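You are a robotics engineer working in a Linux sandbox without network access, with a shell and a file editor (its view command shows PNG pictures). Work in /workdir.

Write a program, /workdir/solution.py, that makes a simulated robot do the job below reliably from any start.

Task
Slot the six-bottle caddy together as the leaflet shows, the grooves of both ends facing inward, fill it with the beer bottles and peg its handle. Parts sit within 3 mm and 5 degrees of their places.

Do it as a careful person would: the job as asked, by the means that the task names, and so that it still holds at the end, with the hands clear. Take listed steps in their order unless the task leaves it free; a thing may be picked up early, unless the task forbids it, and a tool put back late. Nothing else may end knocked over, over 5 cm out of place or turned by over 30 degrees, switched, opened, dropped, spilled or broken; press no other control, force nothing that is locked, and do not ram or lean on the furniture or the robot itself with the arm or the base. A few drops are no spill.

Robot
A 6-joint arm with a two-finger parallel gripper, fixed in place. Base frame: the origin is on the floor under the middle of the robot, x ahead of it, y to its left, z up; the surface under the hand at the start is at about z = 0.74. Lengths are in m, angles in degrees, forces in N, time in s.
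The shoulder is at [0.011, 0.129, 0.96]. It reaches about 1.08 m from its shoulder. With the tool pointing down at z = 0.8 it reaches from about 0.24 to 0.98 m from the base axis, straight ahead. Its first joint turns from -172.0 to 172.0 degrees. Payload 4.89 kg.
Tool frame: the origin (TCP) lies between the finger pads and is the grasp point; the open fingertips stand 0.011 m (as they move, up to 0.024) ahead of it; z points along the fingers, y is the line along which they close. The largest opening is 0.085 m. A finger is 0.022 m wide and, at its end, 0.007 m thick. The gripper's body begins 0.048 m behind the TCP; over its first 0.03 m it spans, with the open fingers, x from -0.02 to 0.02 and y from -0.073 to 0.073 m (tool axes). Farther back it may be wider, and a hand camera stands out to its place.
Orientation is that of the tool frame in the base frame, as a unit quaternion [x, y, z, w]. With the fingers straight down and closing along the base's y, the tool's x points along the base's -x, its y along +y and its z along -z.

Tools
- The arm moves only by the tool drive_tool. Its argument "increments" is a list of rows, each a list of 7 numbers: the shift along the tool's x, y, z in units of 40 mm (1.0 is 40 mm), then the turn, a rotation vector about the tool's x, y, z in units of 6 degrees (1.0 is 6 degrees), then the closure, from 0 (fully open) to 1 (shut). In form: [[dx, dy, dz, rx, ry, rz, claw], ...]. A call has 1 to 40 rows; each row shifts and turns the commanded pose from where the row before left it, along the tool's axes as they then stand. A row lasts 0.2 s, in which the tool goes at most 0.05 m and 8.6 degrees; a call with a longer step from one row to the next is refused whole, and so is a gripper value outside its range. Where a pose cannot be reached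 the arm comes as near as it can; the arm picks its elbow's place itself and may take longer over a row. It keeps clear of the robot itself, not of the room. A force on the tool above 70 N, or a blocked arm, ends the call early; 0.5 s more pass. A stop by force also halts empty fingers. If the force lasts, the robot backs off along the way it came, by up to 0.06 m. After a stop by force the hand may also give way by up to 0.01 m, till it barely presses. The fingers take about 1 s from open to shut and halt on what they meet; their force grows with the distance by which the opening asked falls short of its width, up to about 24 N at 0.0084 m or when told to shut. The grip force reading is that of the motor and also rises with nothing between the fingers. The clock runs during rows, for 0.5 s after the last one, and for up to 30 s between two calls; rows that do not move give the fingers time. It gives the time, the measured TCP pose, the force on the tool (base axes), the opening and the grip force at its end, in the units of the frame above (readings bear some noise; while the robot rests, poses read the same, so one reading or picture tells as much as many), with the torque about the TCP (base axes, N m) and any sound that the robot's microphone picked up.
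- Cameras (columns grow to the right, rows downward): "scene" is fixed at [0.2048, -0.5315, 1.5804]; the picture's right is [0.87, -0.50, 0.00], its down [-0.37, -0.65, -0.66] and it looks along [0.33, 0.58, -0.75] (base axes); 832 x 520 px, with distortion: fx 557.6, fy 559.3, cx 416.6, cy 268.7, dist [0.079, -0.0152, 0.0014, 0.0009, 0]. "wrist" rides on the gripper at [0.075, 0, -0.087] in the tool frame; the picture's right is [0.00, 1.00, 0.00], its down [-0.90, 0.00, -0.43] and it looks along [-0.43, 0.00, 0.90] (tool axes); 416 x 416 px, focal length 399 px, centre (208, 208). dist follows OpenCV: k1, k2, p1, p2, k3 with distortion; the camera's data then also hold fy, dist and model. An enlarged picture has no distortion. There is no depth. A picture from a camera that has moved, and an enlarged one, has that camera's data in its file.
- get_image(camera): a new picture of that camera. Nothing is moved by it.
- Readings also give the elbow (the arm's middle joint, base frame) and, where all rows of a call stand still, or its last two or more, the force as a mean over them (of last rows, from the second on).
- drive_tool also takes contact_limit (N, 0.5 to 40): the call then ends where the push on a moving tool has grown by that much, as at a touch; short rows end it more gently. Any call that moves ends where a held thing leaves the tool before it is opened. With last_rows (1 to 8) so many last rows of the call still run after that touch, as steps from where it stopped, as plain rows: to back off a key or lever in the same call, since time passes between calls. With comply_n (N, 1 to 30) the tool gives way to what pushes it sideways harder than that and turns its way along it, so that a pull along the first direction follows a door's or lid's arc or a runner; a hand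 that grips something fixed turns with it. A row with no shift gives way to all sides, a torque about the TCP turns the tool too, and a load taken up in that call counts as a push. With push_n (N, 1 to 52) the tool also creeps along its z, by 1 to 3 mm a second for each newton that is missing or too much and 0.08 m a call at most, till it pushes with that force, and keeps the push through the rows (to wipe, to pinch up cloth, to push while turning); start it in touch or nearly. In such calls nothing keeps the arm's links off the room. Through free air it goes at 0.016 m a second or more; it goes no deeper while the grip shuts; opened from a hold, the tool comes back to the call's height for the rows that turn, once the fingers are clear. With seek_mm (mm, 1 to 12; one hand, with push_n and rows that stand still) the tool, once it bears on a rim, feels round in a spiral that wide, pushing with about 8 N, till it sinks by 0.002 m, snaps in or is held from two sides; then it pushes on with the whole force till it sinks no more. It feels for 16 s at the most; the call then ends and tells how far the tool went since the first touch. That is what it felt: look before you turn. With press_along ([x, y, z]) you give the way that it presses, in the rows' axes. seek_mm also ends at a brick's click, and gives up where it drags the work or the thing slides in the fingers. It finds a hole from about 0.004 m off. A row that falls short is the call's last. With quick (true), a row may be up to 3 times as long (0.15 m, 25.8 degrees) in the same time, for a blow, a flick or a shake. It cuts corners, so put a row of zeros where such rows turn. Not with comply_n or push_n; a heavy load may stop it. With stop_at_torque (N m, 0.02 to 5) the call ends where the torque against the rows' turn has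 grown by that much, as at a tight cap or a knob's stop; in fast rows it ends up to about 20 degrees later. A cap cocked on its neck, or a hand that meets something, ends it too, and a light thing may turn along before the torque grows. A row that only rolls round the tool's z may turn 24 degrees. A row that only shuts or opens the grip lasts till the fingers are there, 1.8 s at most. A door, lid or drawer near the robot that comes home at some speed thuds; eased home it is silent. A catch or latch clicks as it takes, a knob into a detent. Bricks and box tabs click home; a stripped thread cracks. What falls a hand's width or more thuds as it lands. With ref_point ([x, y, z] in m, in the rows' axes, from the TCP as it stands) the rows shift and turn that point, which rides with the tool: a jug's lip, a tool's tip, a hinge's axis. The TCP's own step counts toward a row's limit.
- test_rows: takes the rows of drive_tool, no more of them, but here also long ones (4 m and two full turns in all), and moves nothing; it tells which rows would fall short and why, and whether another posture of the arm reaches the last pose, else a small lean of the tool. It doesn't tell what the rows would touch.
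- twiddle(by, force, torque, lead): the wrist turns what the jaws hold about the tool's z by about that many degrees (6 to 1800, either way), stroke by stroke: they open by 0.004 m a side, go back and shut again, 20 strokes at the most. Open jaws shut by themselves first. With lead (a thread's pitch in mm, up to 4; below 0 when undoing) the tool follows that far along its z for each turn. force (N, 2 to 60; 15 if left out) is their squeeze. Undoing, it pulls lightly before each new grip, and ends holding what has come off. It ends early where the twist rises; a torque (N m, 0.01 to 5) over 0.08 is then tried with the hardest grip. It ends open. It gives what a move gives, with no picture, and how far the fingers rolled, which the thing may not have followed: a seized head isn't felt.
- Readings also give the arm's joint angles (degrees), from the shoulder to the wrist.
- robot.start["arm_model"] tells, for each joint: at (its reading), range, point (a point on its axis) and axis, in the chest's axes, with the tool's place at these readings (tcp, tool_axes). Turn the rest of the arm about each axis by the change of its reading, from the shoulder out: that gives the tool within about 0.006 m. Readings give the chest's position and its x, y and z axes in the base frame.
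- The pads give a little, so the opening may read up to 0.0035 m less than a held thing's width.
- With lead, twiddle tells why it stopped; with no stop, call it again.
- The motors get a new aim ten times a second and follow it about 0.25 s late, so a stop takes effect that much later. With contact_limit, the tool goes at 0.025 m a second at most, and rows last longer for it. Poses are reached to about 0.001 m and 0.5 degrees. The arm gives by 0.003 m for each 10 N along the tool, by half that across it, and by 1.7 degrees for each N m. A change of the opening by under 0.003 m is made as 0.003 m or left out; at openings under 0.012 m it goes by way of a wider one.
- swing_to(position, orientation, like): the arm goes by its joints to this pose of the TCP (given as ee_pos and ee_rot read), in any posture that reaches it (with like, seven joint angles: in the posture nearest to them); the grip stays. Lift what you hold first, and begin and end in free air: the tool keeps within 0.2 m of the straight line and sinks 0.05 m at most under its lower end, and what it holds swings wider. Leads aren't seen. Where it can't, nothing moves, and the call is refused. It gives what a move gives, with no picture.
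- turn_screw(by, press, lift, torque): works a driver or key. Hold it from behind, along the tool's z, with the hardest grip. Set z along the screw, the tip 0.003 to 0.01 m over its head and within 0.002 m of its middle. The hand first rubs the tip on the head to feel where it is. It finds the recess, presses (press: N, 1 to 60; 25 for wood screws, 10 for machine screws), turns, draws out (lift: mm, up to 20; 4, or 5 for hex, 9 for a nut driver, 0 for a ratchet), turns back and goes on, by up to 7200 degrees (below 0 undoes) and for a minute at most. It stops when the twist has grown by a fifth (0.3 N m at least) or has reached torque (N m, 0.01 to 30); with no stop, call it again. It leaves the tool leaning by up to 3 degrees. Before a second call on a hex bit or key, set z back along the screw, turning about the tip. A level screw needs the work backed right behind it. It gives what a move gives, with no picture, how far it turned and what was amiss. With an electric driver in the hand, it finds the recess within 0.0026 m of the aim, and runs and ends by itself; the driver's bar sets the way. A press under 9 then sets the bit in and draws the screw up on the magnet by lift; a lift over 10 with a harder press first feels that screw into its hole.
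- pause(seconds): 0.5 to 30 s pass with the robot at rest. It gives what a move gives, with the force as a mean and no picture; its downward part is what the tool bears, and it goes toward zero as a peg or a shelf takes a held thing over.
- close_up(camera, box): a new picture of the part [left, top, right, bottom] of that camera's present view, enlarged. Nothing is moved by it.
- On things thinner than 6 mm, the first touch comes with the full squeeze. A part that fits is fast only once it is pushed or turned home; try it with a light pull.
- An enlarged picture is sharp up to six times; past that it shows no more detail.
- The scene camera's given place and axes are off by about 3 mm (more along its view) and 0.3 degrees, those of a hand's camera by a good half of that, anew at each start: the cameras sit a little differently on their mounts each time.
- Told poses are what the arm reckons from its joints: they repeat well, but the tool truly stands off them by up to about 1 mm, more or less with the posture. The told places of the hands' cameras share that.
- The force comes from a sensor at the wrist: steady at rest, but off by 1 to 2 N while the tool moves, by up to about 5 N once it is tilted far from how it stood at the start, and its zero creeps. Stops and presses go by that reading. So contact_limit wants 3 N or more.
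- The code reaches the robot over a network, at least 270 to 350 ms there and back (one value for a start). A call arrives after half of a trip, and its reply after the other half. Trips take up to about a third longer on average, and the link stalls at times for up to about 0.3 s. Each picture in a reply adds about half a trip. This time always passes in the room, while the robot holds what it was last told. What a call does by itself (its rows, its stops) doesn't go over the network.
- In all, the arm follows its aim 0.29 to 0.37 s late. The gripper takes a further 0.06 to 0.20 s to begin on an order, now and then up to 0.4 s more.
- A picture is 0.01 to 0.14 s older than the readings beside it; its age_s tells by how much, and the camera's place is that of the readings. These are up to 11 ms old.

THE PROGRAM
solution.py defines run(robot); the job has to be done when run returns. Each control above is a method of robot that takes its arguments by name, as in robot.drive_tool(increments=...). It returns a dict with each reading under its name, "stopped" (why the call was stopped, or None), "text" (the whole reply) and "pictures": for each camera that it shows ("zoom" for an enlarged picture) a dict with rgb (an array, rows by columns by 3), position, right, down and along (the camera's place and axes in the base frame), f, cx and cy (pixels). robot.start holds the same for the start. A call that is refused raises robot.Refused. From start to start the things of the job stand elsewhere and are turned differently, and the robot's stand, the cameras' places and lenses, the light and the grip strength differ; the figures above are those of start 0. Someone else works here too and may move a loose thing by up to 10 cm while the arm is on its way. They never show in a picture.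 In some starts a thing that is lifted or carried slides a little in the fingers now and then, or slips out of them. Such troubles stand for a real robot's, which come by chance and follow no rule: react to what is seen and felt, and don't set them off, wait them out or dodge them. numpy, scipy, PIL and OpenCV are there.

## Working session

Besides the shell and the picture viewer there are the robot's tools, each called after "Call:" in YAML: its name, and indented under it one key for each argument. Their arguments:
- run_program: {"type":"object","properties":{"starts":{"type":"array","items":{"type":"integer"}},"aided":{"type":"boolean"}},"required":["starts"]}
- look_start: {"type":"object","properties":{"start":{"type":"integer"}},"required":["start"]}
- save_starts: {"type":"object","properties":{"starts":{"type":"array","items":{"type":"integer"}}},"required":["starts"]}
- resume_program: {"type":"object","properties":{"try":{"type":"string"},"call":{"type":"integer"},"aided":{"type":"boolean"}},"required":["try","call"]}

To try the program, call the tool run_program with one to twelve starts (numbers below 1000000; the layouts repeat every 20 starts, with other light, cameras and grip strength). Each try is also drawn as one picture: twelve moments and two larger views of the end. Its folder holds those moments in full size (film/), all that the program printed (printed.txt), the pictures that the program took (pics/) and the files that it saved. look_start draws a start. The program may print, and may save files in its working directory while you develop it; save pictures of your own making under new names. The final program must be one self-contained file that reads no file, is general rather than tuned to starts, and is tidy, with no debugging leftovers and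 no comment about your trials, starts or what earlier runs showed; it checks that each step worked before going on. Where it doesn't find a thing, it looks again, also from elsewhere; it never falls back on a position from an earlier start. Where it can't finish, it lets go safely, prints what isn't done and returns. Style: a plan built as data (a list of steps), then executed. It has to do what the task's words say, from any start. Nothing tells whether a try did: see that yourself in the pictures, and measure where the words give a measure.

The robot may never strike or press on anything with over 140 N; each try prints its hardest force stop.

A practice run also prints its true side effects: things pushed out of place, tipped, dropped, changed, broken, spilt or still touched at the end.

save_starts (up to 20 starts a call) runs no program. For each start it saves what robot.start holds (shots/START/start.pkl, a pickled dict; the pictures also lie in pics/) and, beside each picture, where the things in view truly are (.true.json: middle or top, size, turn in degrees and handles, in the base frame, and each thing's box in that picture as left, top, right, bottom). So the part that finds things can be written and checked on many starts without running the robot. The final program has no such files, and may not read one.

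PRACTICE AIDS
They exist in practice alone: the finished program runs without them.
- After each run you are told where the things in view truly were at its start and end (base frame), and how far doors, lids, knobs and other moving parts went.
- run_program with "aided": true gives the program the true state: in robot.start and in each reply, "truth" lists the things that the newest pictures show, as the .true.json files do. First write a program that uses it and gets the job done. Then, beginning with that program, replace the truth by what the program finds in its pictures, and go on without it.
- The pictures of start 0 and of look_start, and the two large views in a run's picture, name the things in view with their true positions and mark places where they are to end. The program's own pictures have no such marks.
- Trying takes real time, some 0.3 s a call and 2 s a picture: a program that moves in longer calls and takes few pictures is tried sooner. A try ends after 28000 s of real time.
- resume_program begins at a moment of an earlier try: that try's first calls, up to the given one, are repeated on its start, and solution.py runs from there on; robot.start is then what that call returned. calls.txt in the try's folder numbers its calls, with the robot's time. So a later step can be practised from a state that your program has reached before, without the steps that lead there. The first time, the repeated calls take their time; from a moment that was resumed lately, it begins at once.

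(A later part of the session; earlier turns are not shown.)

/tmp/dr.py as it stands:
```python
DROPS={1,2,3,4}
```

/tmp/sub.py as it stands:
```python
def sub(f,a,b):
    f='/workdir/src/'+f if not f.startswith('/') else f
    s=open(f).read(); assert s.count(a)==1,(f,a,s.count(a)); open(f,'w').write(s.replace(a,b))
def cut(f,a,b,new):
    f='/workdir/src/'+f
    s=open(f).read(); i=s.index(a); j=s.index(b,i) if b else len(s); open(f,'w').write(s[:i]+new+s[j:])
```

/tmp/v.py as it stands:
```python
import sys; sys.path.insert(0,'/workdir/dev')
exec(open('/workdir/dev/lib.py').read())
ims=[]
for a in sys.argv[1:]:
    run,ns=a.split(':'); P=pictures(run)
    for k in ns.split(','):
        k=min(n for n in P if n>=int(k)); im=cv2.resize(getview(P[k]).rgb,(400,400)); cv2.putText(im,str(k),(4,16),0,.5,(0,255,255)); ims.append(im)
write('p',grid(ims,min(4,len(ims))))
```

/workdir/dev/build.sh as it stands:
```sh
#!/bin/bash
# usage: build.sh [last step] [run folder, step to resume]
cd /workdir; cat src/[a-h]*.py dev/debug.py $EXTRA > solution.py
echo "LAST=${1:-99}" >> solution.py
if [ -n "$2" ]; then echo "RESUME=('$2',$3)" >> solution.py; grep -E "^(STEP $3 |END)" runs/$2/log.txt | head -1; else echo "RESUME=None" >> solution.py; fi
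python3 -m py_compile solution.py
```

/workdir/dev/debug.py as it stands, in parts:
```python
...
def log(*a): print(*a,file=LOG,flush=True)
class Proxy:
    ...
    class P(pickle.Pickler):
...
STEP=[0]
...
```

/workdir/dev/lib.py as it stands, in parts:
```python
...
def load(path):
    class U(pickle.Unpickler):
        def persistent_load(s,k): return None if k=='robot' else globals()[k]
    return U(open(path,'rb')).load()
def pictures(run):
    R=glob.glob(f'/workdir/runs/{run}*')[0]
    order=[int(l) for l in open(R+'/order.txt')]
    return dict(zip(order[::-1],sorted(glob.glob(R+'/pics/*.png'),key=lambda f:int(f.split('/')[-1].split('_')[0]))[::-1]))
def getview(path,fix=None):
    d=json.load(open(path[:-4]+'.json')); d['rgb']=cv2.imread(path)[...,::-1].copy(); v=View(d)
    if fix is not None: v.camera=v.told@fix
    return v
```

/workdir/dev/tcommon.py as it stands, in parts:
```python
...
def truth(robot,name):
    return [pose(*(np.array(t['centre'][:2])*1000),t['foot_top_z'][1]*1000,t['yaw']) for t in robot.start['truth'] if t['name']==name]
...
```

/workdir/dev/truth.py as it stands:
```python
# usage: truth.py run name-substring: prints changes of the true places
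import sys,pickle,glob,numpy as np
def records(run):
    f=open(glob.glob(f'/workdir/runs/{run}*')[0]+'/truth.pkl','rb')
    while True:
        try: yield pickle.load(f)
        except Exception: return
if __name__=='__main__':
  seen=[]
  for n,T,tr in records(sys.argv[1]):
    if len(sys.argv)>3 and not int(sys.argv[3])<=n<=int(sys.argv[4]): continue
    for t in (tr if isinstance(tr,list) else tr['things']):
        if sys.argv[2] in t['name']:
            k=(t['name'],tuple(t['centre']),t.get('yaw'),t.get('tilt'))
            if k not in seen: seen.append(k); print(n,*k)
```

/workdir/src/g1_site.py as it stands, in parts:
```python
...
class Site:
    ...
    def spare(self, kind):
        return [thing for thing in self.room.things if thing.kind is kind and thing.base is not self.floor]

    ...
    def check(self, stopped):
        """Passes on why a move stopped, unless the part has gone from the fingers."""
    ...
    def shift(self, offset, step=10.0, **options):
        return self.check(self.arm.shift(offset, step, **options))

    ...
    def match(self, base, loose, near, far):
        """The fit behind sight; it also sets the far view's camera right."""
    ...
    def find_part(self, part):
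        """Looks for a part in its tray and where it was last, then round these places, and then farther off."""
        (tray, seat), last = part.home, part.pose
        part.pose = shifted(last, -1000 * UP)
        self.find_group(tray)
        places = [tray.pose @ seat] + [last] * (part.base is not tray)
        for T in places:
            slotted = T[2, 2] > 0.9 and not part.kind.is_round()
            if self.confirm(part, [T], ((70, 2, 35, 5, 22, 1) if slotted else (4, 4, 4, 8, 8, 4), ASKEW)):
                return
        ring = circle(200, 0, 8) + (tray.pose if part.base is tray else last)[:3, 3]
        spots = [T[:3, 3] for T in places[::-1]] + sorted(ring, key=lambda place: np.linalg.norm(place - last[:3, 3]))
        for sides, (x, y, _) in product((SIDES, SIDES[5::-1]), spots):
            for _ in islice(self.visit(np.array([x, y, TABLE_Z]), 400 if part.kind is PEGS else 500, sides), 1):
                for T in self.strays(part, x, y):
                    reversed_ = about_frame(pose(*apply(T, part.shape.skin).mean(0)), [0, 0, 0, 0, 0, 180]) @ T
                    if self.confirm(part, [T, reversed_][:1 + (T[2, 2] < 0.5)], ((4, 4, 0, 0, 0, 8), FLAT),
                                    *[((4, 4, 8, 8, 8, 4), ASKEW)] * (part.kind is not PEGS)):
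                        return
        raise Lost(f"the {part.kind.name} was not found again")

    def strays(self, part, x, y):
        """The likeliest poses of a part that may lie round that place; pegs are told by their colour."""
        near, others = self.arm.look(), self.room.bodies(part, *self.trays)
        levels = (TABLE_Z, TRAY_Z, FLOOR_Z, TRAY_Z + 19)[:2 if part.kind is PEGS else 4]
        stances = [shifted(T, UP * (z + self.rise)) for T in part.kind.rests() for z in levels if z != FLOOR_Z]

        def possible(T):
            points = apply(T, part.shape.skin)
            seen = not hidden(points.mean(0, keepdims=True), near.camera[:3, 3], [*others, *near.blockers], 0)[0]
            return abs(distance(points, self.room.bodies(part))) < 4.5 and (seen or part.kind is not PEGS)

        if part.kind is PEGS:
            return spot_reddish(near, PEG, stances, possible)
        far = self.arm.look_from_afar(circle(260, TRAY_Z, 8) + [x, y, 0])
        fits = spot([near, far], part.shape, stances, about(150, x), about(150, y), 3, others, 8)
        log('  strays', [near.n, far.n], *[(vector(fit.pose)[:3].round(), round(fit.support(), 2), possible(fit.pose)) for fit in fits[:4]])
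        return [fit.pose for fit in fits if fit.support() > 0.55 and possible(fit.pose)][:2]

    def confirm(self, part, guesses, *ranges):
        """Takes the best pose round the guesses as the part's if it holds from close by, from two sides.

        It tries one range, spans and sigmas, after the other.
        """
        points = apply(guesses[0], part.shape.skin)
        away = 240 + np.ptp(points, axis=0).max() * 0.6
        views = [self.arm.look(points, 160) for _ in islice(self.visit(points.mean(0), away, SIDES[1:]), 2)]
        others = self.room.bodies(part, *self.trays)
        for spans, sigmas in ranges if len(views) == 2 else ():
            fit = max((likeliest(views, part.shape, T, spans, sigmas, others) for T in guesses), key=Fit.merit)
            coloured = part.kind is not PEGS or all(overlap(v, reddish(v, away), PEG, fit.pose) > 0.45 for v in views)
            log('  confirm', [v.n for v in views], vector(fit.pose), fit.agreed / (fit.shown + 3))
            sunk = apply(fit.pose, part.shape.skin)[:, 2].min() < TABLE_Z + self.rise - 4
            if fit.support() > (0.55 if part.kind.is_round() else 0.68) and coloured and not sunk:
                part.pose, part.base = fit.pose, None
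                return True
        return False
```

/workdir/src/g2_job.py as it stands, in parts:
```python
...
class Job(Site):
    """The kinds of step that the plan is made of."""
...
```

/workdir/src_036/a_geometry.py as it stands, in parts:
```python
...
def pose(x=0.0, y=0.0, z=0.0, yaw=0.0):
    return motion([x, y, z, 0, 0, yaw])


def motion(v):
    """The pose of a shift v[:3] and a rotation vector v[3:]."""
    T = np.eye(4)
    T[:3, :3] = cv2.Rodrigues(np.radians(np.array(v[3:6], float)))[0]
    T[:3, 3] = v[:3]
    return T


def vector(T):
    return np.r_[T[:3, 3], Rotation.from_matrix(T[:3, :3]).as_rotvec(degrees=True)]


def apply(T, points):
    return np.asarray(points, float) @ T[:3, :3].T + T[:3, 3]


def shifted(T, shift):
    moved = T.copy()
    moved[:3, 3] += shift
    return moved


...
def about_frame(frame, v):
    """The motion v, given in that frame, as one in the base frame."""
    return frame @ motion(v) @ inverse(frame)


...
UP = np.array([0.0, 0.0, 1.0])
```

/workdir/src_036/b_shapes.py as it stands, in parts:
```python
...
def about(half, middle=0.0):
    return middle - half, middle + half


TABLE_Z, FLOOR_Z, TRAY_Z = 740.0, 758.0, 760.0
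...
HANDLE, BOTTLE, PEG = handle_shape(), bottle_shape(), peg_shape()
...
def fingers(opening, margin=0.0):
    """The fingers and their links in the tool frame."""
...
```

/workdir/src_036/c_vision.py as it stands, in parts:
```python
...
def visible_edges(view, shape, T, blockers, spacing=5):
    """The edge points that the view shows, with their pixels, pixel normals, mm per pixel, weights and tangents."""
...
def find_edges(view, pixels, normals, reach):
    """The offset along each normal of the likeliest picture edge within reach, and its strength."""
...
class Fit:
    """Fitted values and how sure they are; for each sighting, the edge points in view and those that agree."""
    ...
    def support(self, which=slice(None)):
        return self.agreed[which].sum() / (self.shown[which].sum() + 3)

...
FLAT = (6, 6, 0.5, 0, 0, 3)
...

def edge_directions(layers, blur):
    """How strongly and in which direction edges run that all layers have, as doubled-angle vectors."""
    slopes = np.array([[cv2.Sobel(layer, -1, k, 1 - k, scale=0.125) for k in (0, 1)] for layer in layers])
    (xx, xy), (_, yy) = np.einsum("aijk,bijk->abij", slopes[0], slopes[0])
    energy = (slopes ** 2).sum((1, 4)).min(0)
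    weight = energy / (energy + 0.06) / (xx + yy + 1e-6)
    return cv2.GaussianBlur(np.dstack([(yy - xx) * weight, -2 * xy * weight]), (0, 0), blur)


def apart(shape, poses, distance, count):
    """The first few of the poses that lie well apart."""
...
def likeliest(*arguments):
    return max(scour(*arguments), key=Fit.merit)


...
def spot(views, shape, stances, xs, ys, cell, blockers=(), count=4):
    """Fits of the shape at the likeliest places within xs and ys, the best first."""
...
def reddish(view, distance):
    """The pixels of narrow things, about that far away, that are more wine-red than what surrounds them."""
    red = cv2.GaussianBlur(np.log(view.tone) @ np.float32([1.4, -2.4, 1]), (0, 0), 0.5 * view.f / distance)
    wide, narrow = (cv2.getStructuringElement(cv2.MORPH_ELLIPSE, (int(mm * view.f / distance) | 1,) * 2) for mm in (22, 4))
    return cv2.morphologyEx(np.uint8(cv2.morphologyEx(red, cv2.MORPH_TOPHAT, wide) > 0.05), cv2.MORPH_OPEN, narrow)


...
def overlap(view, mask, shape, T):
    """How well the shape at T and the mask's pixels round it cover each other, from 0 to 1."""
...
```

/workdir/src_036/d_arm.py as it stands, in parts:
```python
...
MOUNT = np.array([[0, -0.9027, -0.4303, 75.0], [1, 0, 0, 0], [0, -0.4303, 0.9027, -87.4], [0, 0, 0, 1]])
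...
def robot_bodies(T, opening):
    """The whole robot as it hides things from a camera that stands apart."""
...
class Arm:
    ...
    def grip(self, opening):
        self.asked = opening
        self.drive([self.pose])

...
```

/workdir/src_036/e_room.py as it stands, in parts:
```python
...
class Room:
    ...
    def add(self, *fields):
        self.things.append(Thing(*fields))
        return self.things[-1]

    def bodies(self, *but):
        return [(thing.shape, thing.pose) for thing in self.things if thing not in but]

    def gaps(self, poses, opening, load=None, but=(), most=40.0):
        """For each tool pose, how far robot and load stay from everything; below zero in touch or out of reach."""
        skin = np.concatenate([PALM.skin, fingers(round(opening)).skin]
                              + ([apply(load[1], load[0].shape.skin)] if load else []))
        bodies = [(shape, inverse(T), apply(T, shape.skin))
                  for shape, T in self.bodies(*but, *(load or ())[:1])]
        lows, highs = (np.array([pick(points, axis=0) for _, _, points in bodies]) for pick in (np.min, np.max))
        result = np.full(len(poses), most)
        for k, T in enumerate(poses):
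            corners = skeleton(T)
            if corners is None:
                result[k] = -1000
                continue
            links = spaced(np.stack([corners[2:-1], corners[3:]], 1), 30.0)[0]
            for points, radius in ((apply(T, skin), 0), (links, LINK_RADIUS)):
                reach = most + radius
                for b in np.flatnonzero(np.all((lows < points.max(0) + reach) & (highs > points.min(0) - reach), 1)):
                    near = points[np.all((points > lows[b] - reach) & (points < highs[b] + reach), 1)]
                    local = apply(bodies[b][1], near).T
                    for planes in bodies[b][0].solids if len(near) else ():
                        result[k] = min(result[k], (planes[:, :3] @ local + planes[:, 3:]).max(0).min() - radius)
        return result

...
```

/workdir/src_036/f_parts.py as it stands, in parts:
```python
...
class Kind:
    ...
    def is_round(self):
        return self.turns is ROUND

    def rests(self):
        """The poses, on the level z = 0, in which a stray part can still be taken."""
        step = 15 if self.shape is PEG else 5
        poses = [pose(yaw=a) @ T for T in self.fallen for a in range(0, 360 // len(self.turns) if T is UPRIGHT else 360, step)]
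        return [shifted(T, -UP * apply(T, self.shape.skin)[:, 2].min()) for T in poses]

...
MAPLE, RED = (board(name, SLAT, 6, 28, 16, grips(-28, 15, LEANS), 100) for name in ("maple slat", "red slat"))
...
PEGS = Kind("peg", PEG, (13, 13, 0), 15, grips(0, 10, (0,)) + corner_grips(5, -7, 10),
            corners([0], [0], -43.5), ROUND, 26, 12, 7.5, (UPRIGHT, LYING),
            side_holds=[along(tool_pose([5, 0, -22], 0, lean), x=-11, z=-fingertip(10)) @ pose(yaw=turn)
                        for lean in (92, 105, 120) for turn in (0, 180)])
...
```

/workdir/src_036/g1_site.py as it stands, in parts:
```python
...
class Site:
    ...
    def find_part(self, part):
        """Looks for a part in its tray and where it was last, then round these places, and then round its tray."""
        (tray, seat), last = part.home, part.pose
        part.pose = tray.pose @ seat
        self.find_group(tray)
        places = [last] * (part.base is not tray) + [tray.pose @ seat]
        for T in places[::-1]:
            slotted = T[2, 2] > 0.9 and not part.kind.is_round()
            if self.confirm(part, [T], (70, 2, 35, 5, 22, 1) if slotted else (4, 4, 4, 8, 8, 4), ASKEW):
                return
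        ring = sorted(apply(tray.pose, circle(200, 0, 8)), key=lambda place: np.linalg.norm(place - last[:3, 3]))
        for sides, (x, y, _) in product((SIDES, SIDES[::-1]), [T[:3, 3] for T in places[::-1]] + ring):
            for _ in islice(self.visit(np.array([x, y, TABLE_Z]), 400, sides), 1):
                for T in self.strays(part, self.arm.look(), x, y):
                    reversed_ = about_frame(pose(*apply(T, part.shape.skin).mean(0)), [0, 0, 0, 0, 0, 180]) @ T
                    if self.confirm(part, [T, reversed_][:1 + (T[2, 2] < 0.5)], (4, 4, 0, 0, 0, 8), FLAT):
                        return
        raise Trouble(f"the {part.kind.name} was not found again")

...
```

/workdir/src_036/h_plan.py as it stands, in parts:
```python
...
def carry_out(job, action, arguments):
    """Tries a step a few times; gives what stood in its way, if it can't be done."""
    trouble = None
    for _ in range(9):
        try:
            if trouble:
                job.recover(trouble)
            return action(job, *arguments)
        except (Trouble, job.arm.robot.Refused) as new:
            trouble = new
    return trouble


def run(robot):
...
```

```bash
cd /workdir; cat > /tmp/e1.py <<'EOF'
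exec(open('/tmp/sub.py').read())
sub('g1_site.py','part.pose = shifted(last, -1000 * UP)','part.pose = tray.pose @ seat')
sub('g1_site.py','''        levels = (TABLE_Z, TRAY_Z, FLOOR_Z, TRAY_Z + 19)[:2 if part.kind is PEGS else 4]
        stances = [shifted(T, UP * (z + self.rise)) for T in part.kind.rests() for z in levels if z != FLOOR_Z]
''','''        levels = [TABLE_Z, TRAY_Z] + [TRAY_Z + 19] * bool(self.spare(MAPLE))
        stances = [shifted(T, UP * (z + self.rise)) for T in part.kind.rests() for z in levels]
''')
sub('g1_site.py','abs(distance(points, self.room.bodies(part))) < 4.5','abs(self.room.gap(points, part)) < 4.5')
sub('e_room.py','''    def gaps(self, poses,''','''    def gap(self, points, *but):
        """How far the points stay from everything; below zero within something."""
        return min((apply(inverse(T), points) @ planes[:, :3].T + planes[:, 3]).max(1).min()
                   for shape, T in self.bodies(*but) for planes in shape.solids)

    def gaps(self, poses,''')
sub('h_plan.py','''            trouble = new
''','''            trouble = new
            if isinstance(trouble, Lost):
                break
''')
EOF
python3 /tmp/e1.py
cat > dev/drops.py <<'EOF'
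# ---- practice only: lets parts fall so that the recovery can be tried
_pick=Job.pick; DROPPED=set(); RNG=[]
def pick(s,part,grip):
    _pick(s,part,grip)
    if not RNG: RNG.append(np.random.default_rng(int(s.arm.scene['rgb'].sum())+SEED))
    if STEP[0] in DROPS and STEP[0] not in DROPPED:
        DROPPED.add(STEP[0]); r=RNG[0]; v=np.r_[r.normal(size=2)*SIDE,r.uniform(*HEIGHT)]
        log('DROP',STEP[0],v); s.arm.shift(v,30); s.arm.grip(s.arm.width+5); s.arm.grip(0); s.check(None); log('STILL HELD')
Job.pick=pick
SEED,SIDE,HEIGHT=0,2.5,(10,130)
EOF
ls runs/035_start92 | grep state | sort -V | tr '\n' ' '; for r in runs/035_start*; do echo $r $(grep -E "^STEP 9 " $r/log.txt); done; grep -B12 -m1 "TROUBLE 414" runs/035_start94/log.txt | cut -c1-200;  grep -B6 -m1 "TROUBLE 325" runs/034_start81/log.txt | cut -c1-200
```

```text
state0.pkl state1.pkl state2.pkl state3.pkl state4.pkl state5.pkl state6.pkl state7.pkl state8.pkl state9.pkl state10.pkl state11.pkl state12.pkl state13.pkl state14.pkl state15.pkl state16.pkl state17.pkl state18.pkl state19.pkl state20.pkl state21.pkl state22.pkl runs/035_start102 STEP 9 long divider call 265 real 514 cpu 38
runs/035_start104 STEP 9 long divider call 264 real 527 cpu 38
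runs/035_start106 STEP 9 long divider call 283 real 517 cpu 38
runs/035_start108 STEP 9 long divider call 261 real 509 cpu 40
runs/035_start92 STEP 9 long divider call 246 real 498 cpu 37
runs/035_start93 STEP 9 long divider call 258 real 515 cpu 40
runs/035_start94 STEP 9 long divider call 310 real 603 cpu 48
runs/035_start95 STEP 9 long divider call 274 real 518 cpu 41
runs/035_start96 STEP 9 long divider call 256 real 483 cpu 39
runs/035_start97
runs/035_start98 STEP 9 long divider call 267 real 504 cpu 38
runs/035_start99 STEP 9 long divider call 261 real 518 cpu 43
  fit [403, 404] [-0.11 -0.4  -0.15 -0.   -0.04  0.06] [ 0.71  0.44  0.02 -0.   -0.   -0.06] sup [0.86 0.92 0.93 0.53] [ 380 1060  116   52] 0.6s
  placed [ 1.06  1.41  0.16 -0.01 -0.04 -0.12] floor [702.19 117.39 758.44   0.03  -0.04  91.42]
STEP 11 short divider call 404 real 795 cpu 56
  choose [553.57 369.04 811.9 ] grip [1] roll -76
   d405 t811 r36 [551.4 317.3 860. ] F [-0.4  2.   1.2] M [ 0.03 -0.06  0.05] w18.0    
  fit [406, 407] [ 0.94 -0.05  0.67 -0.01  0.02 -0.39] sup [0.75 0.77] [202 327] 0.3s
  fit [408] [ 0.37  0.02 -0.09  0.    0.    0.03] sup [0.97] [169] 0.0s
   d409 t816 r10 [552.6 339.3 820.6] F [-0.7  1.5  1.8] M [ 0.03 -0.05  0.05] w18.0 {'contact_limit': 6}   
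  fit [410] [ 0.03 -0.03 -0.06  0.    0.    0.05] sup [0.97] [204] 0.0s
   d411 t818 r1 [551.7 339.7 820.6] F [-1.1  1.3  1.4] M [ 0.03 -0.04  0.06] w8.8    
   d412 t820 r5 [552.  340.  836.3] F [-0.7  1.9  0.7] M [ 0.02 -0.04  0.03] w8.8    
   d414 t824 r27 [ 580.   306.9 1079.1] F [-0.4  1.7  0.8] M [ 0.04 -0.07  0.04] w0.0  stopped in row 15: the held thing left the tool; the command {'heard': 'thud', 'stopped in row 15': 'the held thi
TROUBLE 414 Missing('the short divider slipped out of the fingers')
  fit [319] [-0.04  0.23  0.12  0.    0.   -0.3 ] sup [0.95] [244] 0.1s
   d320 t644 r9 [584.3 504.7 817.2] F [-0.5 -0.1 -0.2] M [-0.01 -0.02 -0.01] w25.9 {'contact_limit': 6}   
  fit [321] [-0.13 -0.05 -0.15  0.    0.    0.19] sup [0.88] [225] 0.0s
   d322 t647 r1 [584.3 504.6 817.2] F [-0.2  0.1 -0.2] M [-0.03 -0.06  0.  ] w8.8    
   d323 t649 r5 [584.1 504.7 833.3] F [-0.4  0.1 -1.2] M [-0.01 -0.   -0.01] w8.8    
   d325 t653 r29 [ 619.7  469.2 1075.9] F [-1.   0.2 -0.4] M [-0.03 -0.01 -0.03] w0.0  stopped in row 15: the held thing left the tool; the command {'heard': 'thud', 'stopped in row 15': 'the held thi
TROUBLE 325 Missing('the long divider slipped out of the fingers')
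```

```bash
cd /workdir; dev/build.sh 12 035_start94 11
```

```text
STEP 11 short divider call 404 real 795 cpu 56
```

Call:
resume_program:
  try: "035_start94"
  call: 404
  aided: true

```text
start 94: the program ran to its end; ended at 930 s after 63 calls; force stops 0; side effects: none; picture: runs/037_start94/film.png
truly, at the start (base frame, m): caddy floor middle [0.701, 0.119, 0.749], turned -89.0 degrees; caddy end middle [0.711, 0.556, 0.854], turned -92.0 degrees; handle peg middle [0.585, -0.098, 0.766], turned 92.0 degrees; caddy end middle [0.701, -0.298, 0.854], turned 92.0 degrees; handle peg middle [0.685, -0.095, 0.766], turned 92.0 degrees; maple slat middle [0.691, 0.472, 0.765], turned -2.0 degrees; maple slat middle [0.688, 0.37, 0.765], turned -2.0 degrees; red slat middle [0.692, 0.506, 0.765], turned -2.0 degrees; red slat middle [0.689, 0.404, 0.765], turned -2.0 degrees; maple slat middle [0.687, 0.336, 0.765], turned -2.0 degrees; maple slat middle [0.69, 0.438, 0.765], turned -2.0 degrees; long divider middle [0.511, 0.443, 0.784], turned -92.0 degrees; short divider middle [0.557, 0.515, 0.781], turned -92.0 degrees; short divider middle [0.553, 0.369, 0.781], turned -92.0 degrees; small beer bottle middle [0.537, -0.16, 0.837], turned -148.0 degrees; small beer bottle middle [0.637, -0.156, 0.837], turned -123.0 degrees
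truly, at the end (base frame, m): caddy floor middle [0.701, 0.119, 0.749], turned -88.0 degrees; caddy end middle [0.698, 0.221, 0.852], turned -88.0 degrees; handle peg middle [0.585, -0.098, 0.766], turned 92.0 degrees; caddy end middle [0.704, 0.017, 0.852], turned 92.0 degrees; handle peg middle [0.685, -0.095, 0.766], turned 92.0 degrees; maple slat middle [0.767, 0.12, 0.772], turned -88.0 degrees; maple slat middle [0.767, 0.121, 0.828], turned -88.0 degrees; red slat middle [0.767, 0.12, 0.8], turned -88.0 degrees; red slat middle [0.635, 0.117, 0.8], turned -89.0 degrees; maple slat middle [0.635, 0.117, 0.828], turned -88.0 degrees; maple slat middle [0.636, 0.118, 0.772], turned -88.0 degrees; long divider middle [0.701, 0.118, 0.785], turned 92.0 degrees; short divider middle [0.702, 0.085, 0.788], turned -178.0 degrees; short divider middle [0.526, 0.368, 0.764], turned -91.0 degrees; small beer bottle middle [0.537, -0.16, 0.837], turned -148.0 degrees; small beer bottle middle [0.637, -0.156, 0.837], turned -123.0 degrees
11 414 the short divider slipped out of the fingers
11 435 no way to bring the short divider to its place
11 439 no way to bring the short divider to its place
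11 443 no way to bring the short divider to its place
11 447 no way to bring the short divider to its place
11 451 no way to bring the short divider to its place
11 455 no way to bring the short divider to its place
11 459 no way to bring the short divider to its place
gave up 11 no way to bring the short divider to its place
```

```bash
cd /workdir; grep -A34 "TROUBLE 414" runs/037_start94/log.txt | cut -c1-250
```

```text
TROUBLE 414 Missing('the short divider slipped out of the fingers')
   d417 t827 r1 [ 579.3  305.9 1078.5] F [-0.8  1.8  1.6] M [ 0.03 -0.04  0.05] w30.0    
   d418 t832 r22 [ 573.1  439.  1169.7] F [-0.9  0.7  0.9] M [ 0.01 -0.    0.01] w30.0    
  fit [419, 420] sup [0.21 0.97] [156 200] 0.1s
  fit [419, 420] sup [0.57 0.8 ] [155 195] 0.1s
  fit [419, 420] sup [0.56 0.81] [155 195] 0.1s
  fit [419, 420] sup [0.39 0.47] [155 197] 0.1s
   d421 t839 r18 [548.5 389.  994. ] F [-0.6  0.6  0.8] M [-0.01 -0.    0.03] w30.0    
   d423 t846 r26 [548.8 417.3 994.3] F [-0.3  0.4  1.1] M [-0.01  0.    0.03] w30.0    
  confirm [422, 424] [556.11 392.73 819.    -5.46  -6.83  88.23] [0.62 0.65]
   d425 t854 r32 [ 576.7  319.2 1251.3] F [-0.8  0.6  0.5] M [-0.    0.01  0.01] w30.0    
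   d427 t860 r23 [ 576.1  347.4 1252.4] F [-0.6  0.3  0.8] M [ 0.   -0.02  0.02] w30.0    
  confirm [426, 428] [ 575.29  276.45 1082.24   14.97  -10.88   76.45] [0.44 0.54]
   d429 t866 r17 [ 515.6  334.9 1129. ] F [-0.8  0.9  1.3] M [-0.02 -0.01  0.02] w30.0    
  fit [430, 431] sup [0.7  0.63] [74 91] 0.0s
  fit [430, 431] sup [0.4  0.67] [72 89] 0.0s
  fit [430, 431] sup [0.69 0.36] [72 91] 0.0s
  fit [430, 431] sup [0.72 0.46] [60 89] 0.0s
  fit [430, 431] sup [0.69 0.53] [60 89] 0.0s
  fit [430, 431] sup [0.64 0.19] [75 91] 0.0s
  fit [430, 431] sup [0.72 0.64] [70 89] 0.0s
  fit [430, 431] sup [0.4  0.56] [66 89] 0.0s
  strays [430, 431] (array([626., 342., 765.]), np.float64(0.69), True) (array([497., 368., 765.]), np.float64(0.67), True) (array([648., 442., 765.]), np.float64(0.6), True) (array([508., 359., 745.]), np.float64(0.56), np.False_)
   d432 t873 r18 [616.5 355.5 976.7] F [-0.1  0.5  1.1] M [ 0.   -0.02  0.02] w30.0    
   d434 t880 r26 [617.1 384.5 977. ] F [-0.7  0.6  1. ] M [-0.01 -0.    0.01] w30.0    
  confirm [433, 435] [620.28 343.18 765.    89.99  -1.35  -1.35] [0.63 0.68]
  confirm [433, 435] [623.66 402.18 759.94   1.45 122.11 130.3 ] [0.7  0.67]
TROUBLE 435 Awkward('no way to bring the short divider to its place')
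   d438 t885 r1 [617.1 384.5 977. ] F [-0.6  0.7  1.2] M [-0.   -0.    0.02] w30.0    
   d439 t887 r1 [617.1 384.5 977. ] F [-0.7  0.5  1.2] M [ 0.   -0.01  0.02] w0.0    
TROUBLE 439 Awkward('no way to bring the short divider to its place')
   d442 t890 r1 [617.1 384.5 977. ] F [-0.7  0.7  1.1] M [-0.   -0.    0.02] w30.0    
   d443 t892 r1 [617.1 384.5 977. ] F [-0.6  0.7  1.4] M [ 0.01 -0.01  0.02] w0.0    
TROUBLE 443 Awkward('no way to bring the short divider to its place')
   d446 t895 r1 [617.1 384.5 977. ] F [-0.8  0.7  1.1] M [ 0.01 -0.01  0.02] w30.0    
```

```bash
cd /workdir; python3 /tmp/v.py 037_start94:419,420,422,424,430,431,433,435
```

```text
(no output)
```

View /workdir/view/p.png

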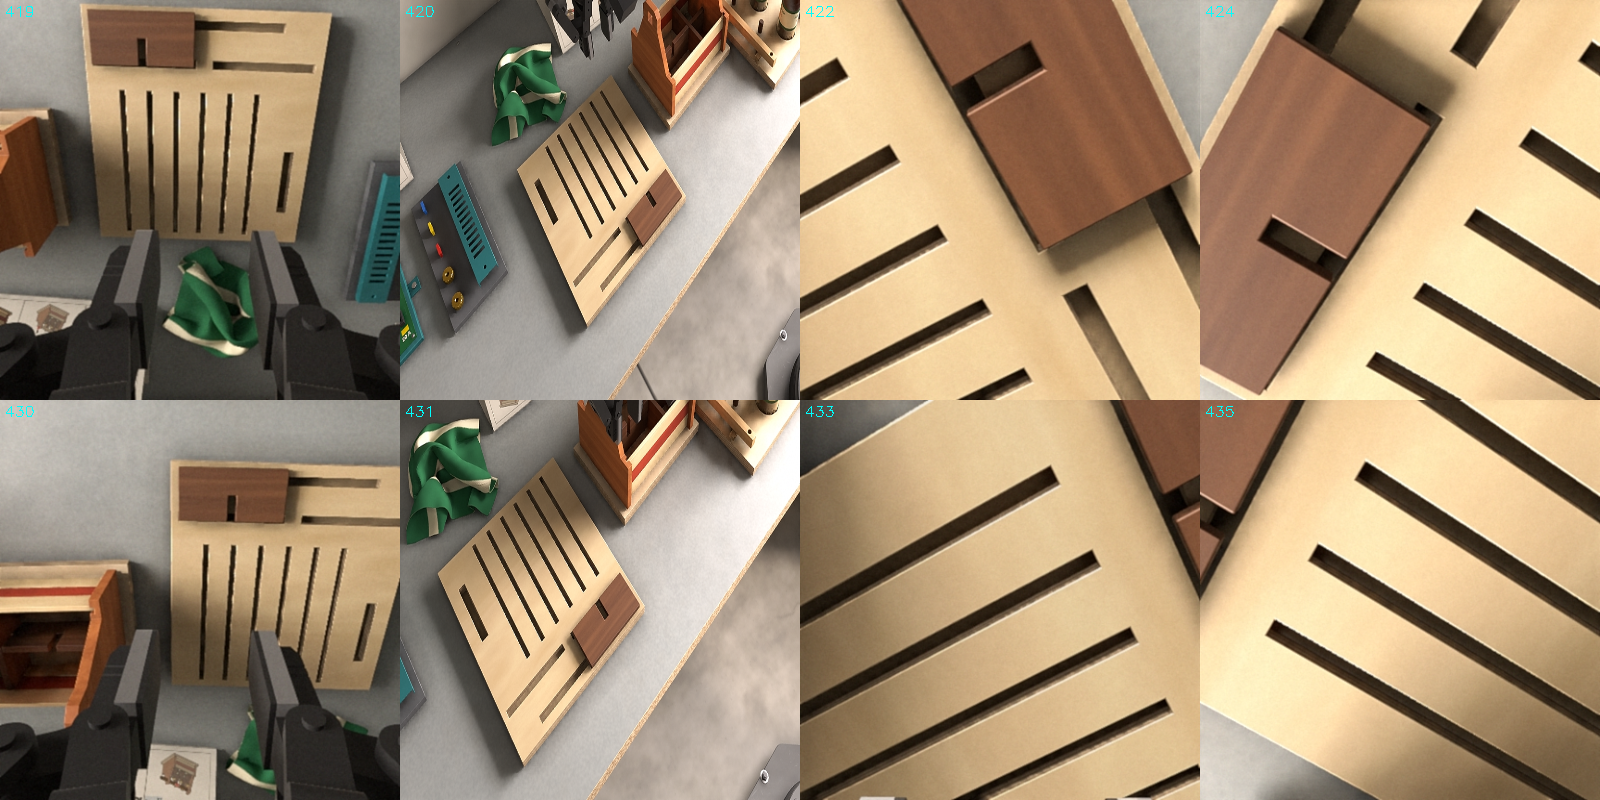

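```bash
cd /workdir; cat > /tmp/st2.py <<'EOF'
import sys; sys.path.insert(0,'/workdir/dev')
exec(open('/workdir/dev/lib.py').read())
from truth import records
import os,re
def log(*a): pass
def mk(job,path,opening):
    v=getview(path,job.arm.hand_fix); v.blockers=[(fingers(opening,2.0),v.told@inverse(MOUNT))]; return v
def axes(views,shape,T,others):
    cnt=np.zeros(3); ok=np.zeros(3)
    for v in views:
        p,px,nm,sc,w,tg=visible_edges(v,shape,T,others)
        if not len(p): continue
        off,st=find_edges(v,px,nm,np.maximum(1.2/sc,1.5))
        good=(np.abs(off*sc)<np.hypot(0.7,sc))*np.clip((st-0.1)/0.15,0,1)
        ax=np.abs(tg).argmax(1); cnt+=np.bincount(ax,minlength=3); ok+=np.bincount(ax,good,3)
    return ' '.join('%.2f/%d'%(o/(c+1e-9),c) for o,c in zip(ok,cnt))
for a in sys.argv[1:]:
    run,n,*pics=a.split(':'); n=int(n); R=glob.glob(f'/workdir/runs/{run}*')[0]; job,step=load(f'{R}/trouble{n}.pkl'); P=pictures(run)
    part=[t for t in job.room.things if t.kind and t.base is None][0]; tray,seat=part.home; part.pose=tray.pose@seat
    ns=[k for k in sorted(P) if k>n+2] if not pics else list(map(int,pics[0].split(',')))
    near=mk(job,P[ns[0]],30); far=getview(P[ns[1]]); far.camera=job.arm.scene_fix@far.told; far.blockers=robot_bodies(near.told@inverse(MOUNT),30)
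    true=[(t['centre'],t.get('yaw'),t.get('tilt')) for m,_,tr in records(run) if n<m<=ns[3] for t in tr if t['name'].endswith(part.kind.name) and t.get('tilt',0)>20][:1]
    print(a,part.kind.name,true)
    others=job.room.bodies(part,*job.trays); x,y=part.pose[:2,3]
    stances=[shifted(T,UP*(z+job.rise)) for T in part.kind.rests() for z in [740,760]+[779]*bool(job.spare(MAPLE))]
    close=[mk(job,P[k],30) for k in ns[2:4]]
    t=time.time(); fits=spot([near,far],part.shape,stances,about(150,x),about(150,y),3,others,8)
    c=lambda T:apply(T,(part.shape.skin.min(0)+part.shape.skin.max(0))/2)
    for f in [f for f in fits if abs(job.room.gap(apply(f.pose,part.shape.skin),part))<4.5][:4]:
        R_=about_frame(pose(*apply(f.pose, part.shape.skin).mean(0)), [0, 0, 0, 0, 0, 180]) @ f.pose
        g=max((likeliest(close,part.shape,T,(4,4,0,0,0,8),FLAT,others) for T in (f.pose,R_)),key=Fit.merit)
        print('  ',c(f.pose).round(0),'%.2f'%f.support(),axes([near,far],part.shape,f.pose,others),' -> %.2f'%g.support(),axes(close,part.shape,g.pose,others))
EOF
export OMP_NUM_THREADS=1; (python3 /tmp/st2.py 037_start94:414:430,431,433,435 037_start94:414:419,420,422,424 036_start82:193 036_start83:241 > /tmp/o1 2>&1 &) ; python3 /tmp/st2.py 036_start84:87 036_start85:86 034_start81:325 035_start94:414; sleep 5; cat /tmp/o1
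```

```text
036_start84:87 end [([0.768, 0.439, 0.785], -160.0, 90)]
   [769. 439. 785.] 0.90 1.00/10 0.94/34 0.99/191  -> 0.94 1.00/5 1.00/24 0.99/104
   [769. 439. 785.] 0.67 0.79/14 0.97/31 0.65/295  -> 0.84 0.80/5 1.00/23 0.86/122
   [754. 514. 766.] 0.46 0.10/11 0.35/14 0.44/293  -> 0.46 0.12/8 0.33/19 0.42/136
   [774. 430. 766.] 0.59 0.70/9 0.75/27 0.68/152  -> 0.60 0.72/5 0.71/21 0.59/85
036_start85:86 end [([0.805, 0.389, 0.785], -109.0, 90)]
   [805. 388. 785.] 0.90 0.85/13 0.92/37 0.96/195  -> 0.83 1.00/6 0.85/26 0.90/120
   [805. 387. 785.] 0.71 0.72/17 0.88/33 0.64/305  -> 0.76 1.00/8 0.88/25 0.79/138
   [792. 458. 785.] 0.49 0.30/15 0.30/25 0.41/326  -> 0.49 0.75/11 0.64/26 0.38/170
   [651. 408. 785.] 0.47 0.50/10 0.15/26 0.41/303  -> 0.49 0.24/12 0.28/22 0.38/156
034_start81:325 long divider [([0.666, 0.501, 0.764], -90.0, 90)]
   [667. 500. 765.] 0.87 0.90/60 1.00/9 0.98/68  -> 0.93 0.92/62 1.00/4 1.00/80
   [667. 500. 765.] 0.72 0.94/62 1.00/2 0.56/64  -> 0.94 0.92/62 0.98/4 0.99/80
   [600. 439. 765.] 0.65 1.00/60 1.00/5 0.29/66  -> 0.63 0.96/132 1.00/5 0.10/121
   [600. 439. 765.] 0.65 1.00/60 1.00/2 0.30/60  -> 0.59 0.98/134 1.00/15 0.17/140
035_start94:414 short divider [([0.528, 0.369, 0.764], -92.0, 90)]
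   [529. 370. 765.] 0.73 0.56/80 1.00/3 0.73/56  -> 0.94 0.98/196 1.00/8 1.00/150
   [529. 370. 765.] 0.68 0.61/78 0.60/5 0.56/56  -> 0.94 0.98/196 1.00/8 1.00/150
   [648. 473. 765.] 0.49 0.60/78 0.37/8 0.28/52  -> 0.71 0.74/54 0.69/8 0.32/41
   [627. 374. 765.] 0.49 0.50/74 0.57/7 0.56/52  -> 0.58 0.48/140 0.54/26 0.57/124
037_start94:414:430,431,433,435 short divider [([0.526, 0.368, 0.764], -91.0, 90)]
   [527. 369. 765.] 0.63 0.61/92 0.80/5 0.74/66  -> 0.96 1.00/81 0.89/9 0.93/29
   [649. 472. 765.] 0.58 0.72/83 0.86/7 0.32/59  -> 0.88 1.00/70 0.00/0 0.00/10
   [650. 405. 765.] 0.57 0.71/82 0.60/10 0.33/57  -> 0.61 0.75/212 0.50/22 0.18/144
   [651. 472. 765.] 0.57 0.71/83 0.89/9 0.21/58  -> 0.85 1.00/70 0.00/0 0.04/12
037_start94:414:419,420,422,424 short divider [([0.526, 0.368, 0.764], -91.0, 90)]
   [528. 369. 765.] 0.67 0.66/80 1.00/3 0.75/56  -> 0.88 0.99/188 0.75/8 0.97/148
   [528. 369. 765.] 0.53 0.59/78 0.60/5 0.58/56  -> 0.86 0.99/188 0.75/8 0.96/148
   [627. 374. 765.] 0.53 0.56/74 0.48/8 0.51/52  -> 0.51 0.42/152 0.79/14 0.57/104
   [528. 368. 765.] 0.52 0.57/80 0.90/4 0.56/56  -> 0.88 0.99/188 0.75/8 0.97/148
036_start82:193 maple slat [([0.66, 0.401, 0.763], -7.0, 90)]
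   [661. 400. 763.] 0.91 0.99/145 1.00/4 0.88/17  -> 0.73 0.87/324 0.87/8 1.00/39
   [661. 400. 763.] 0.90 0.99/143 1.00/4 0.88/17  -> 0.74 0.88/322 0.67/6 1.00/39
   [627. 340. 782.] 0.74 0.62/126 0.73/4 0.47/18  -> 0.74 0.76/287 0.38/2 0.13/17
   [659. 371. 763.] 0.76 0.62/101 0.67/3 0.54/10  -> 0.81 0.94/218 0.89/8 0.40/39
036_start83:241 maple slat [([0.679, 0.401, 0.763], -4.0, 90)]
   [678. 401. 763.] 0.97 1.00/158 0.86/7 0.95/20  -> 0.76 0.69/324 0.67/6 1.00/41
   [670. 340. 782.] 0.93 1.00/159 0.81/6 0.43/21  -> 0.62 0.59/284 0.00/0 0.22/9
   [670. 340. 782.] 0.89 1.00/161 0.81/6 0.43/21  -> 0.63 0.59/284 0.00/0 0.22/9
   [665. 307. 782.] 0.93 0.69/160 0.40/5 0.61/18  -> 0.84 0.83/174 0.00/0 0.00/0
```

```bash
cd /workdir; cat > /tmp/e1.py <<'EOF'
exec(open('/tmp/sub.py').read())
sub('c_vision.py','''def edge_directions(layers, blur):''','''def evidence(views, shape, T, blockers):
    """The share of the shape's edges that the views show plainly, along that one of its axes that has the least."""
    shown, plain = np.zeros(3), np.zeros(3)
    for view in views:
        points, pixels, normals, scales, _, tangents = visible_edges(view, shape, T, blockers)
        if len(points):
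            offsets, strength = find_edges(view, pixels, normals, np.maximum(1.2 / scales, 1.5))
            near = np.abs(offsets * scales) < np.hypot(0.7, scales)
            axes = np.abs(tangents).argmax(1)
            shown += np.bincount(axes, minlength=3)
            plain += np.bincount(axes, near * np.clip((strength - 0.1) / 0.15, 0, 1), 3)
    return (plain / (shown + 1))[shown >= min(np.median(shown), 20)].min()


def edge_directions(layers, blur):''')
EOF
python3 /tmp/e1.py
cat > /tmp/ev.py <<'EOF'
import sys; sys.path.insert(0,'/workdir/dev')
exec(open('/workdir/dev/lib.py').read())
from truth import records
import os,re
def log(*a): pass
for R in sorted(glob.glob('/workdir/runs/03[4-7]*')):
    run=os.path.basename(R); job=None; P=None
    for l in open(R+'/log.txt'):
        m=re.match(r'TROUBLE (\d+) Missing\(.the ([a-z ]+?) (slipped|is not|does not)',l)
        if m:
            job,_=load(f'{R}/trouble{m[1]}.pkl'); name=m[2]; P=P or pictures(run)
            parts=[t for t in job.room.things if t.kind and t.kind.name==name and t.base is None] or [t for t in job.room.things if t.kind and t.kind.name==name]
            part=parts[0] if parts else None
            TR={n:t for n,_,t in records(run)} if os.path.getsize(R+'/truth.pkl') else {}
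        m=re.match(r'  confirm \[(\d+), (\d+)\] \[(.*?)\] \[(.*?)\]',l)
        if m and job and part and part.kind is not PEGS:
            T=motion(list(map(float,m[3].split()))); vs=[]
            for k in (1,2):
                v=getview(P[int(m[k])],job.arm.hand_fix); v.blockers=[(fingers(30,2.0),v.told@inverse(MOUNT))]; vs.append(v)
            c=apply(T,(part.shape.skin.min(0)+part.shape.skin.max(0))/2)
            d=min([np.linalg.norm(np.array(t['centre'])*1000-c) for t in TR.get(int(m[1]),[]) if name in t['name']] or [999])
            if d<999 and (d<8 or np.mean(list(map(float,m[4].split())))>0.55): print(run,m[1],name,'up%.1f'%T[2,2],'d=%.0f'%d,m[4],'ev %.2f'%evidence(vs,part.shape,T,job.room.bodies(part)),'%.2f'%evidence(vs,part.shape,T,job.room.bodies(part,*job.trays)))
EOF
python3 /tmp/ev.py 2>&1 | awk '{k=$1 $3 $4 $5 $6; if (c[k]++<2) print}' | head -70
```

```text
034_start81 261 maple slat up1.0 d=1 0.95 0.86 ev 0.76 0.80
034_start81 333 long divider up1.0 d=89 0.6  0.62 ev 0.09 0.09
034_start81 397 long divider up1.0 d=90 0.59 0.62 ev 0.17 0.17
034_start81 401 long divider up0.9 d=81 0.75 0.64 ev 0.18 0.23
035_start94 235 maple slat up1.0 d=10 0.79 0.64 ev 0.38 0.38
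035_start94 252 maple slat up1.0 d=2 0.93 0.9  ev 0.94 0.84
035_start94 422 short divider up1.0 d=74 0.58 0.57 ev 0.02 0.02
035_start94 514 short divider up1.0 d=148 0.66 0.54 ev 0.20 0.20
035_start94 518 short divider up1.0 d=153 0.67 0.5  ev 0.12 0.12
035_start94 532 short divider up1.0 d=283 0.71 0.67 ev 0.04 0.04
035_start94 550 short divider up1.0 d=76 0.61 0.56 ev 0.06 0.06
035_start94 554 short divider up1.0 d=289 0.58 0.6  ev 0.17 0.17
035_start94 624 short divider up1.0 d=283 0.7 0.7 ev 0.05 0.05
035_start94 641 short divider up0.9 d=34 0.74 0.8  ev 0.85 0.54
035_start94 661 short divider up1.0 d=43 0.83 0.82 ev 0.00 0.10
035_start99 188 red slat up1.0 d=1 0.81 0.94 ev 0.80 0.74
036_start80 51 end up1.0 d=1 0.85 0.97 ev 0.94 0.94
036_start80 95 end up1.0 d=1 0.98 0.93 ev 0.95 0.95
036_start80 146 maple slat up1.0 d=1 0.92 0.96 ev 0.82 0.86
036_start80 198 maple slat up1.0 d=0 0.93 0.94 ev 0.86 0.90
036_start81 297 end up-0.0 d=19 0.59 0.55 ev 0.58 0.58
036_start81 376 end up0.9 d=160 0.53 0.58 ev 0.25 0.25
036_start82 51 end up1.0 d=2 0.92 0.97 ev 0.88 0.88
036_start82 96 end up1.0 d=2 0.95 0.94 ev 0.93 0.93
036_start82 157 maple slat up1.0 d=2 0.85 0.89 ev 0.75 0.76
036_start82 201 maple slat up1.0 d=29 0.87 0.89 ev 0.00 0.36
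036_start82 219 maple slat up0.0 d=15 0.79 0.38 ev 0.35 0.35
036_start83 193 maple slat up1.0 d=2 0.82 0.93 ev 0.80 0.74
036_start83 259 maple slat up-0.0 d=29 0.71 0.83 ev 0.43 0.43
036_start83 283 maple slat up-0.1 d=28 0.84 0.76 ev 0.61 0.61
036_start84 49 end up1.0 d=1 0.98 0.96 ev 0.98 0.98
036_start84 126 end up0.0 d=105 0.55 0.57 ev 0.28 0.28
036_start85 49 end up1.0 d=2 0.98 0.9  ev 0.95 0.95
036_start85 118 end up0.0 d=149 0.49 0.64 ev 0.29 0.27
036_start85 259 end up0.0 d=149 0.55 0.59 ev 0.31 0.20
036_start85 287 end up-0.0 d=135 0.56 0.6  ev 0.20 0.25
036_start85 311 end up0.0 d=150 0.47 0.64 ev 0.41 0.35
037_start94 422 short divider up1.0 d=49 0.62 0.65 ev 0.32 0.47
037_start94 433 short divider up0.0 d=95 0.63 0.68 ev 0.43 0.42
037_start94 433 short divider up0.1 d=97 0.7  0.67 ev 0.36 0.39
```

```bash
cd /workdir; cat > /tmp/e1.py <<'EOF'
exec(open('/tmp/sub.py').read())
cut('g1_site.py','''        fits = spot([near, far], part.shape, stances, about(150, x)''','''    def confirm(''','''        fits = spot([near, far], part.shape, stances, about(150, x), about(150, y), 3, others, 10)
        found = [(evidence([near, far], part.shape, fit.pose, others), fit.pose) for fit in fits if possible(fit.pose)]
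        log('  strays', [near.n, far.n], *[(vector(T)[:3].round(), float(round(e, 2))) for e, T in sorted(found, key=first, reverse=True)[:4]])
        return apart(part.shape, [T for share, T in sorted(found, key=first, reverse=True) if share > 0.4], 10, 3)

''')
cut('g1_site.py','''            coloured = part.kind is not PEGS''','''                part.pose, part.base = fit.pose, None''','''            plain = fit.support() > 0.55 if part.kind.is_round() else evidence(views, part.shape, fit.pose, others) > 0.66
            coloured = part.kind is not PEGS or all(overlap(v, reddish(v, away), PEG, fit.pose) > 0.45 for v in views)
            log('  confirm', [v.n for v in views], vector(fit.pose), fit.agreed / (fit.shown + 3), evidence(views, part.shape, fit.pose, others))
            if plain and coloured and apply(fit.pose, part.shape.skin)[:, 2].min() > TABLE_Z + self.rise - 4:
''')
EOF
python3 /tmp/e1.py; dev/build.sh 12 035_start94 11
```

```text
STEP 11 short divider call 404 real 795 cpu 56
```

Call:
resume_program:
  try: "035_start94"
  call: 404
  aided: true

```text
start 94: the program ran to its end; ended at 901 s after 56 calls; force stops 0; side effects: none; picture: runs/038_start94/film.png
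truly, at the start (base frame, m): caddy floor middle [0.701, 0.119, 0.749], turned -89.0 degrees; caddy end middle [0.711, 0.556, 0.854], turned -92.0 degrees; handle peg middle [0.585, -0.098, 0.766], turned 92.0 degrees; caddy end middle [0.701, -0.298, 0.854], turned 92.0 degrees; handle peg middle [0.685, -0.095, 0.766], turned 92.0 degrees; maple slat middle [0.691, 0.472, 0.765], turned -2.0 degrees; maple slat middle [0.688, 0.37, 0.765], turned -2.0 degrees; red slat middle [0.692, 0.506, 0.765], turned -2.0 degrees; red slat middle [0.689, 0.404, 0.765], turned -2.0 degrees; maple slat middle [0.687, 0.336, 0.765], turned -2.0 degrees; maple slat middle [0.69, 0.438, 0.765], turned -2.0 degrees; long divider middle [0.511, 0.443, 0.784], turned -92.0 degrees; short divider middle [0.557, 0.515, 0.781], turned -92.0 degrees; short divider middle [0.553, 0.369, 0.781], turned -92.0 degrees; small beer bottle middle [0.537, -0.16, 0.837], turned -148.0 degrees; small beer bottle middle [0.637, -0.156, 0.837], turned -123.0 degrees
truly, at the end (base frame, m): caddy floor middle [0.701, 0.119, 0.749], turned -88.0 degrees; caddy end middle [0.698, 0.221, 0.852], turned -88.0 degrees; handle peg middle [0.585, -0.098, 0.766], turned 92.0 degrees; caddy end middle [0.704, 0.016, 0.852], turned 92.0 degrees; handle peg middle [0.685, -0.095, 0.766], turned 92.0 degrees; maple slat middle [0.767, 0.12, 0.772], turned -88.0 degrees; maple slat middle [0.767, 0.121, 0.828], turned -88.0 degrees; red slat middle [0.767, 0.12, 0.8], turned -88.0 degrees; red slat middle [0.635, 0.117, 0.8], turned -89.0 degrees; maple slat middle [0.635, 0.117, 0.828], turned -88.0 degrees; maple slat middle [0.636, 0.118, 0.772], turned -88.0 degrees; long divider middle [0.701, 0.118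, 0.785], turned 92.0 degrees; short divider middle [0.702, 0.085, 0.788], turned -178.0 degrees; short divider middle [0.699, 0.152, 0.788], turned -178.0 degrees; small beer bottle middle [0.537, -0.16, 0.837], turned -148.0 degrees; small beer bottle middle [0.637, -0.156, 0.837], turned -123.0 degrees
done
```

```bash
cd /workdir; rm -rf runs/038* runs/036_start8[01]; echo "DROPS={11}; SEED,SIDE,HEIGHT=0,10,(80,200)" > /tmp/dr.py; EXTRA="dev/drops.py /tmp/dr.py" dev/build.sh 12 035_start94 11
```

```text
STEP 11 short divider call 404 real 795 cpu 56
```

Call:
resume_program:
  try: "035_start94"
  call: 404
  aided: true

```text
start 94: the program ran to its end; ended at 1118 s after 183 calls; force stops 0; side effects: none; picture: runs/039_start94/film.png
truly, at the start (base frame, m): caddy floor middle [0.701, 0.119, 0.749], turned -89.0 degrees; caddy end middle [0.711, 0.556, 0.854], turned -92.0 degrees; handle peg middle [0.585, -0.098, 0.766], turned 92.0 degrees; caddy end middle [0.701, -0.298, 0.854], turned 92.0 degrees; handle peg middle [0.685, -0.095, 0.766], turned 92.0 degrees; maple slat middle [0.691, 0.472, 0.765], turned -2.0 degrees; maple slat middle [0.688, 0.37, 0.765], turned -2.0 degrees; red slat middle [0.692, 0.506, 0.765], turned -2.0 degrees; red slat middle [0.689, 0.404, 0.765], turned -2.0 degrees; maple slat middle [0.687, 0.336, 0.765], turned -2.0 degrees; maple slat middle [0.69, 0.438, 0.765], turned -2.0 degrees; long divider middle [0.511, 0.443, 0.784], turned -92.0 degrees; short divider middle [0.557, 0.515, 0.781], turned -92.0 degrees; short divider middle [0.553, 0.369, 0.781], turned -92.0 degrees; small beer bottle middle [0.537, -0.16, 0.837], turned -148.0 degrees; small beer bottle middle [0.637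, -0.156, 0.837], turned -123.0 degrees
truly, at the end (base frame, m): caddy floor middle [0.693, 0.118, 0.749], turned -87.0 degrees; caddy end middle [0.687, 0.221, 0.852], turned -87.0 degrees; handle peg middle [0.585, -0.098, 0.766], turned 92.0 degrees; caddy end middle [0.698, 0.016, 0.852], turned 93.0 degrees; handle peg middle [0.685, -0.095, 0.766], turned 92.0 degrees; maple slat middle [0.759, 0.122, 0.772], turned -87.0 degrees; maple slat middle [0.759, 0.122, 0.828], turned -87.0 degrees; red slat middle [0.759, 0.121, 0.8], turned -87.0 degrees; red slat middle [0.627, 0.114, 0.8], turned -87.0 degrees; maple slat middle [0.627, 0.116, 0.828], turned -87.0 degrees; maple slat middle [0.627, 0.116, 0.772], turned -87.0 degrees; long divider middle [0.693, 0.118, 0.785], turned 93.0 degrees; short divider middle [0.695, 0.085, 0.788], turned -177.0 degrees; short divider middle [0.692, 0.151, 0.788], turned -177.0 degrees; small beer bottle middle [0.537, -0.16, 0.837], turned -148.0 degrees; small beer bottle middle [0.637, -0.156, 0.837], turned -123.0 degrees
11 415 the short divider slipped out of the fingers
11 449 the short divider caught on its way
11 480 the short divider caught on its way
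11 558 the short divider does not go in
done
```

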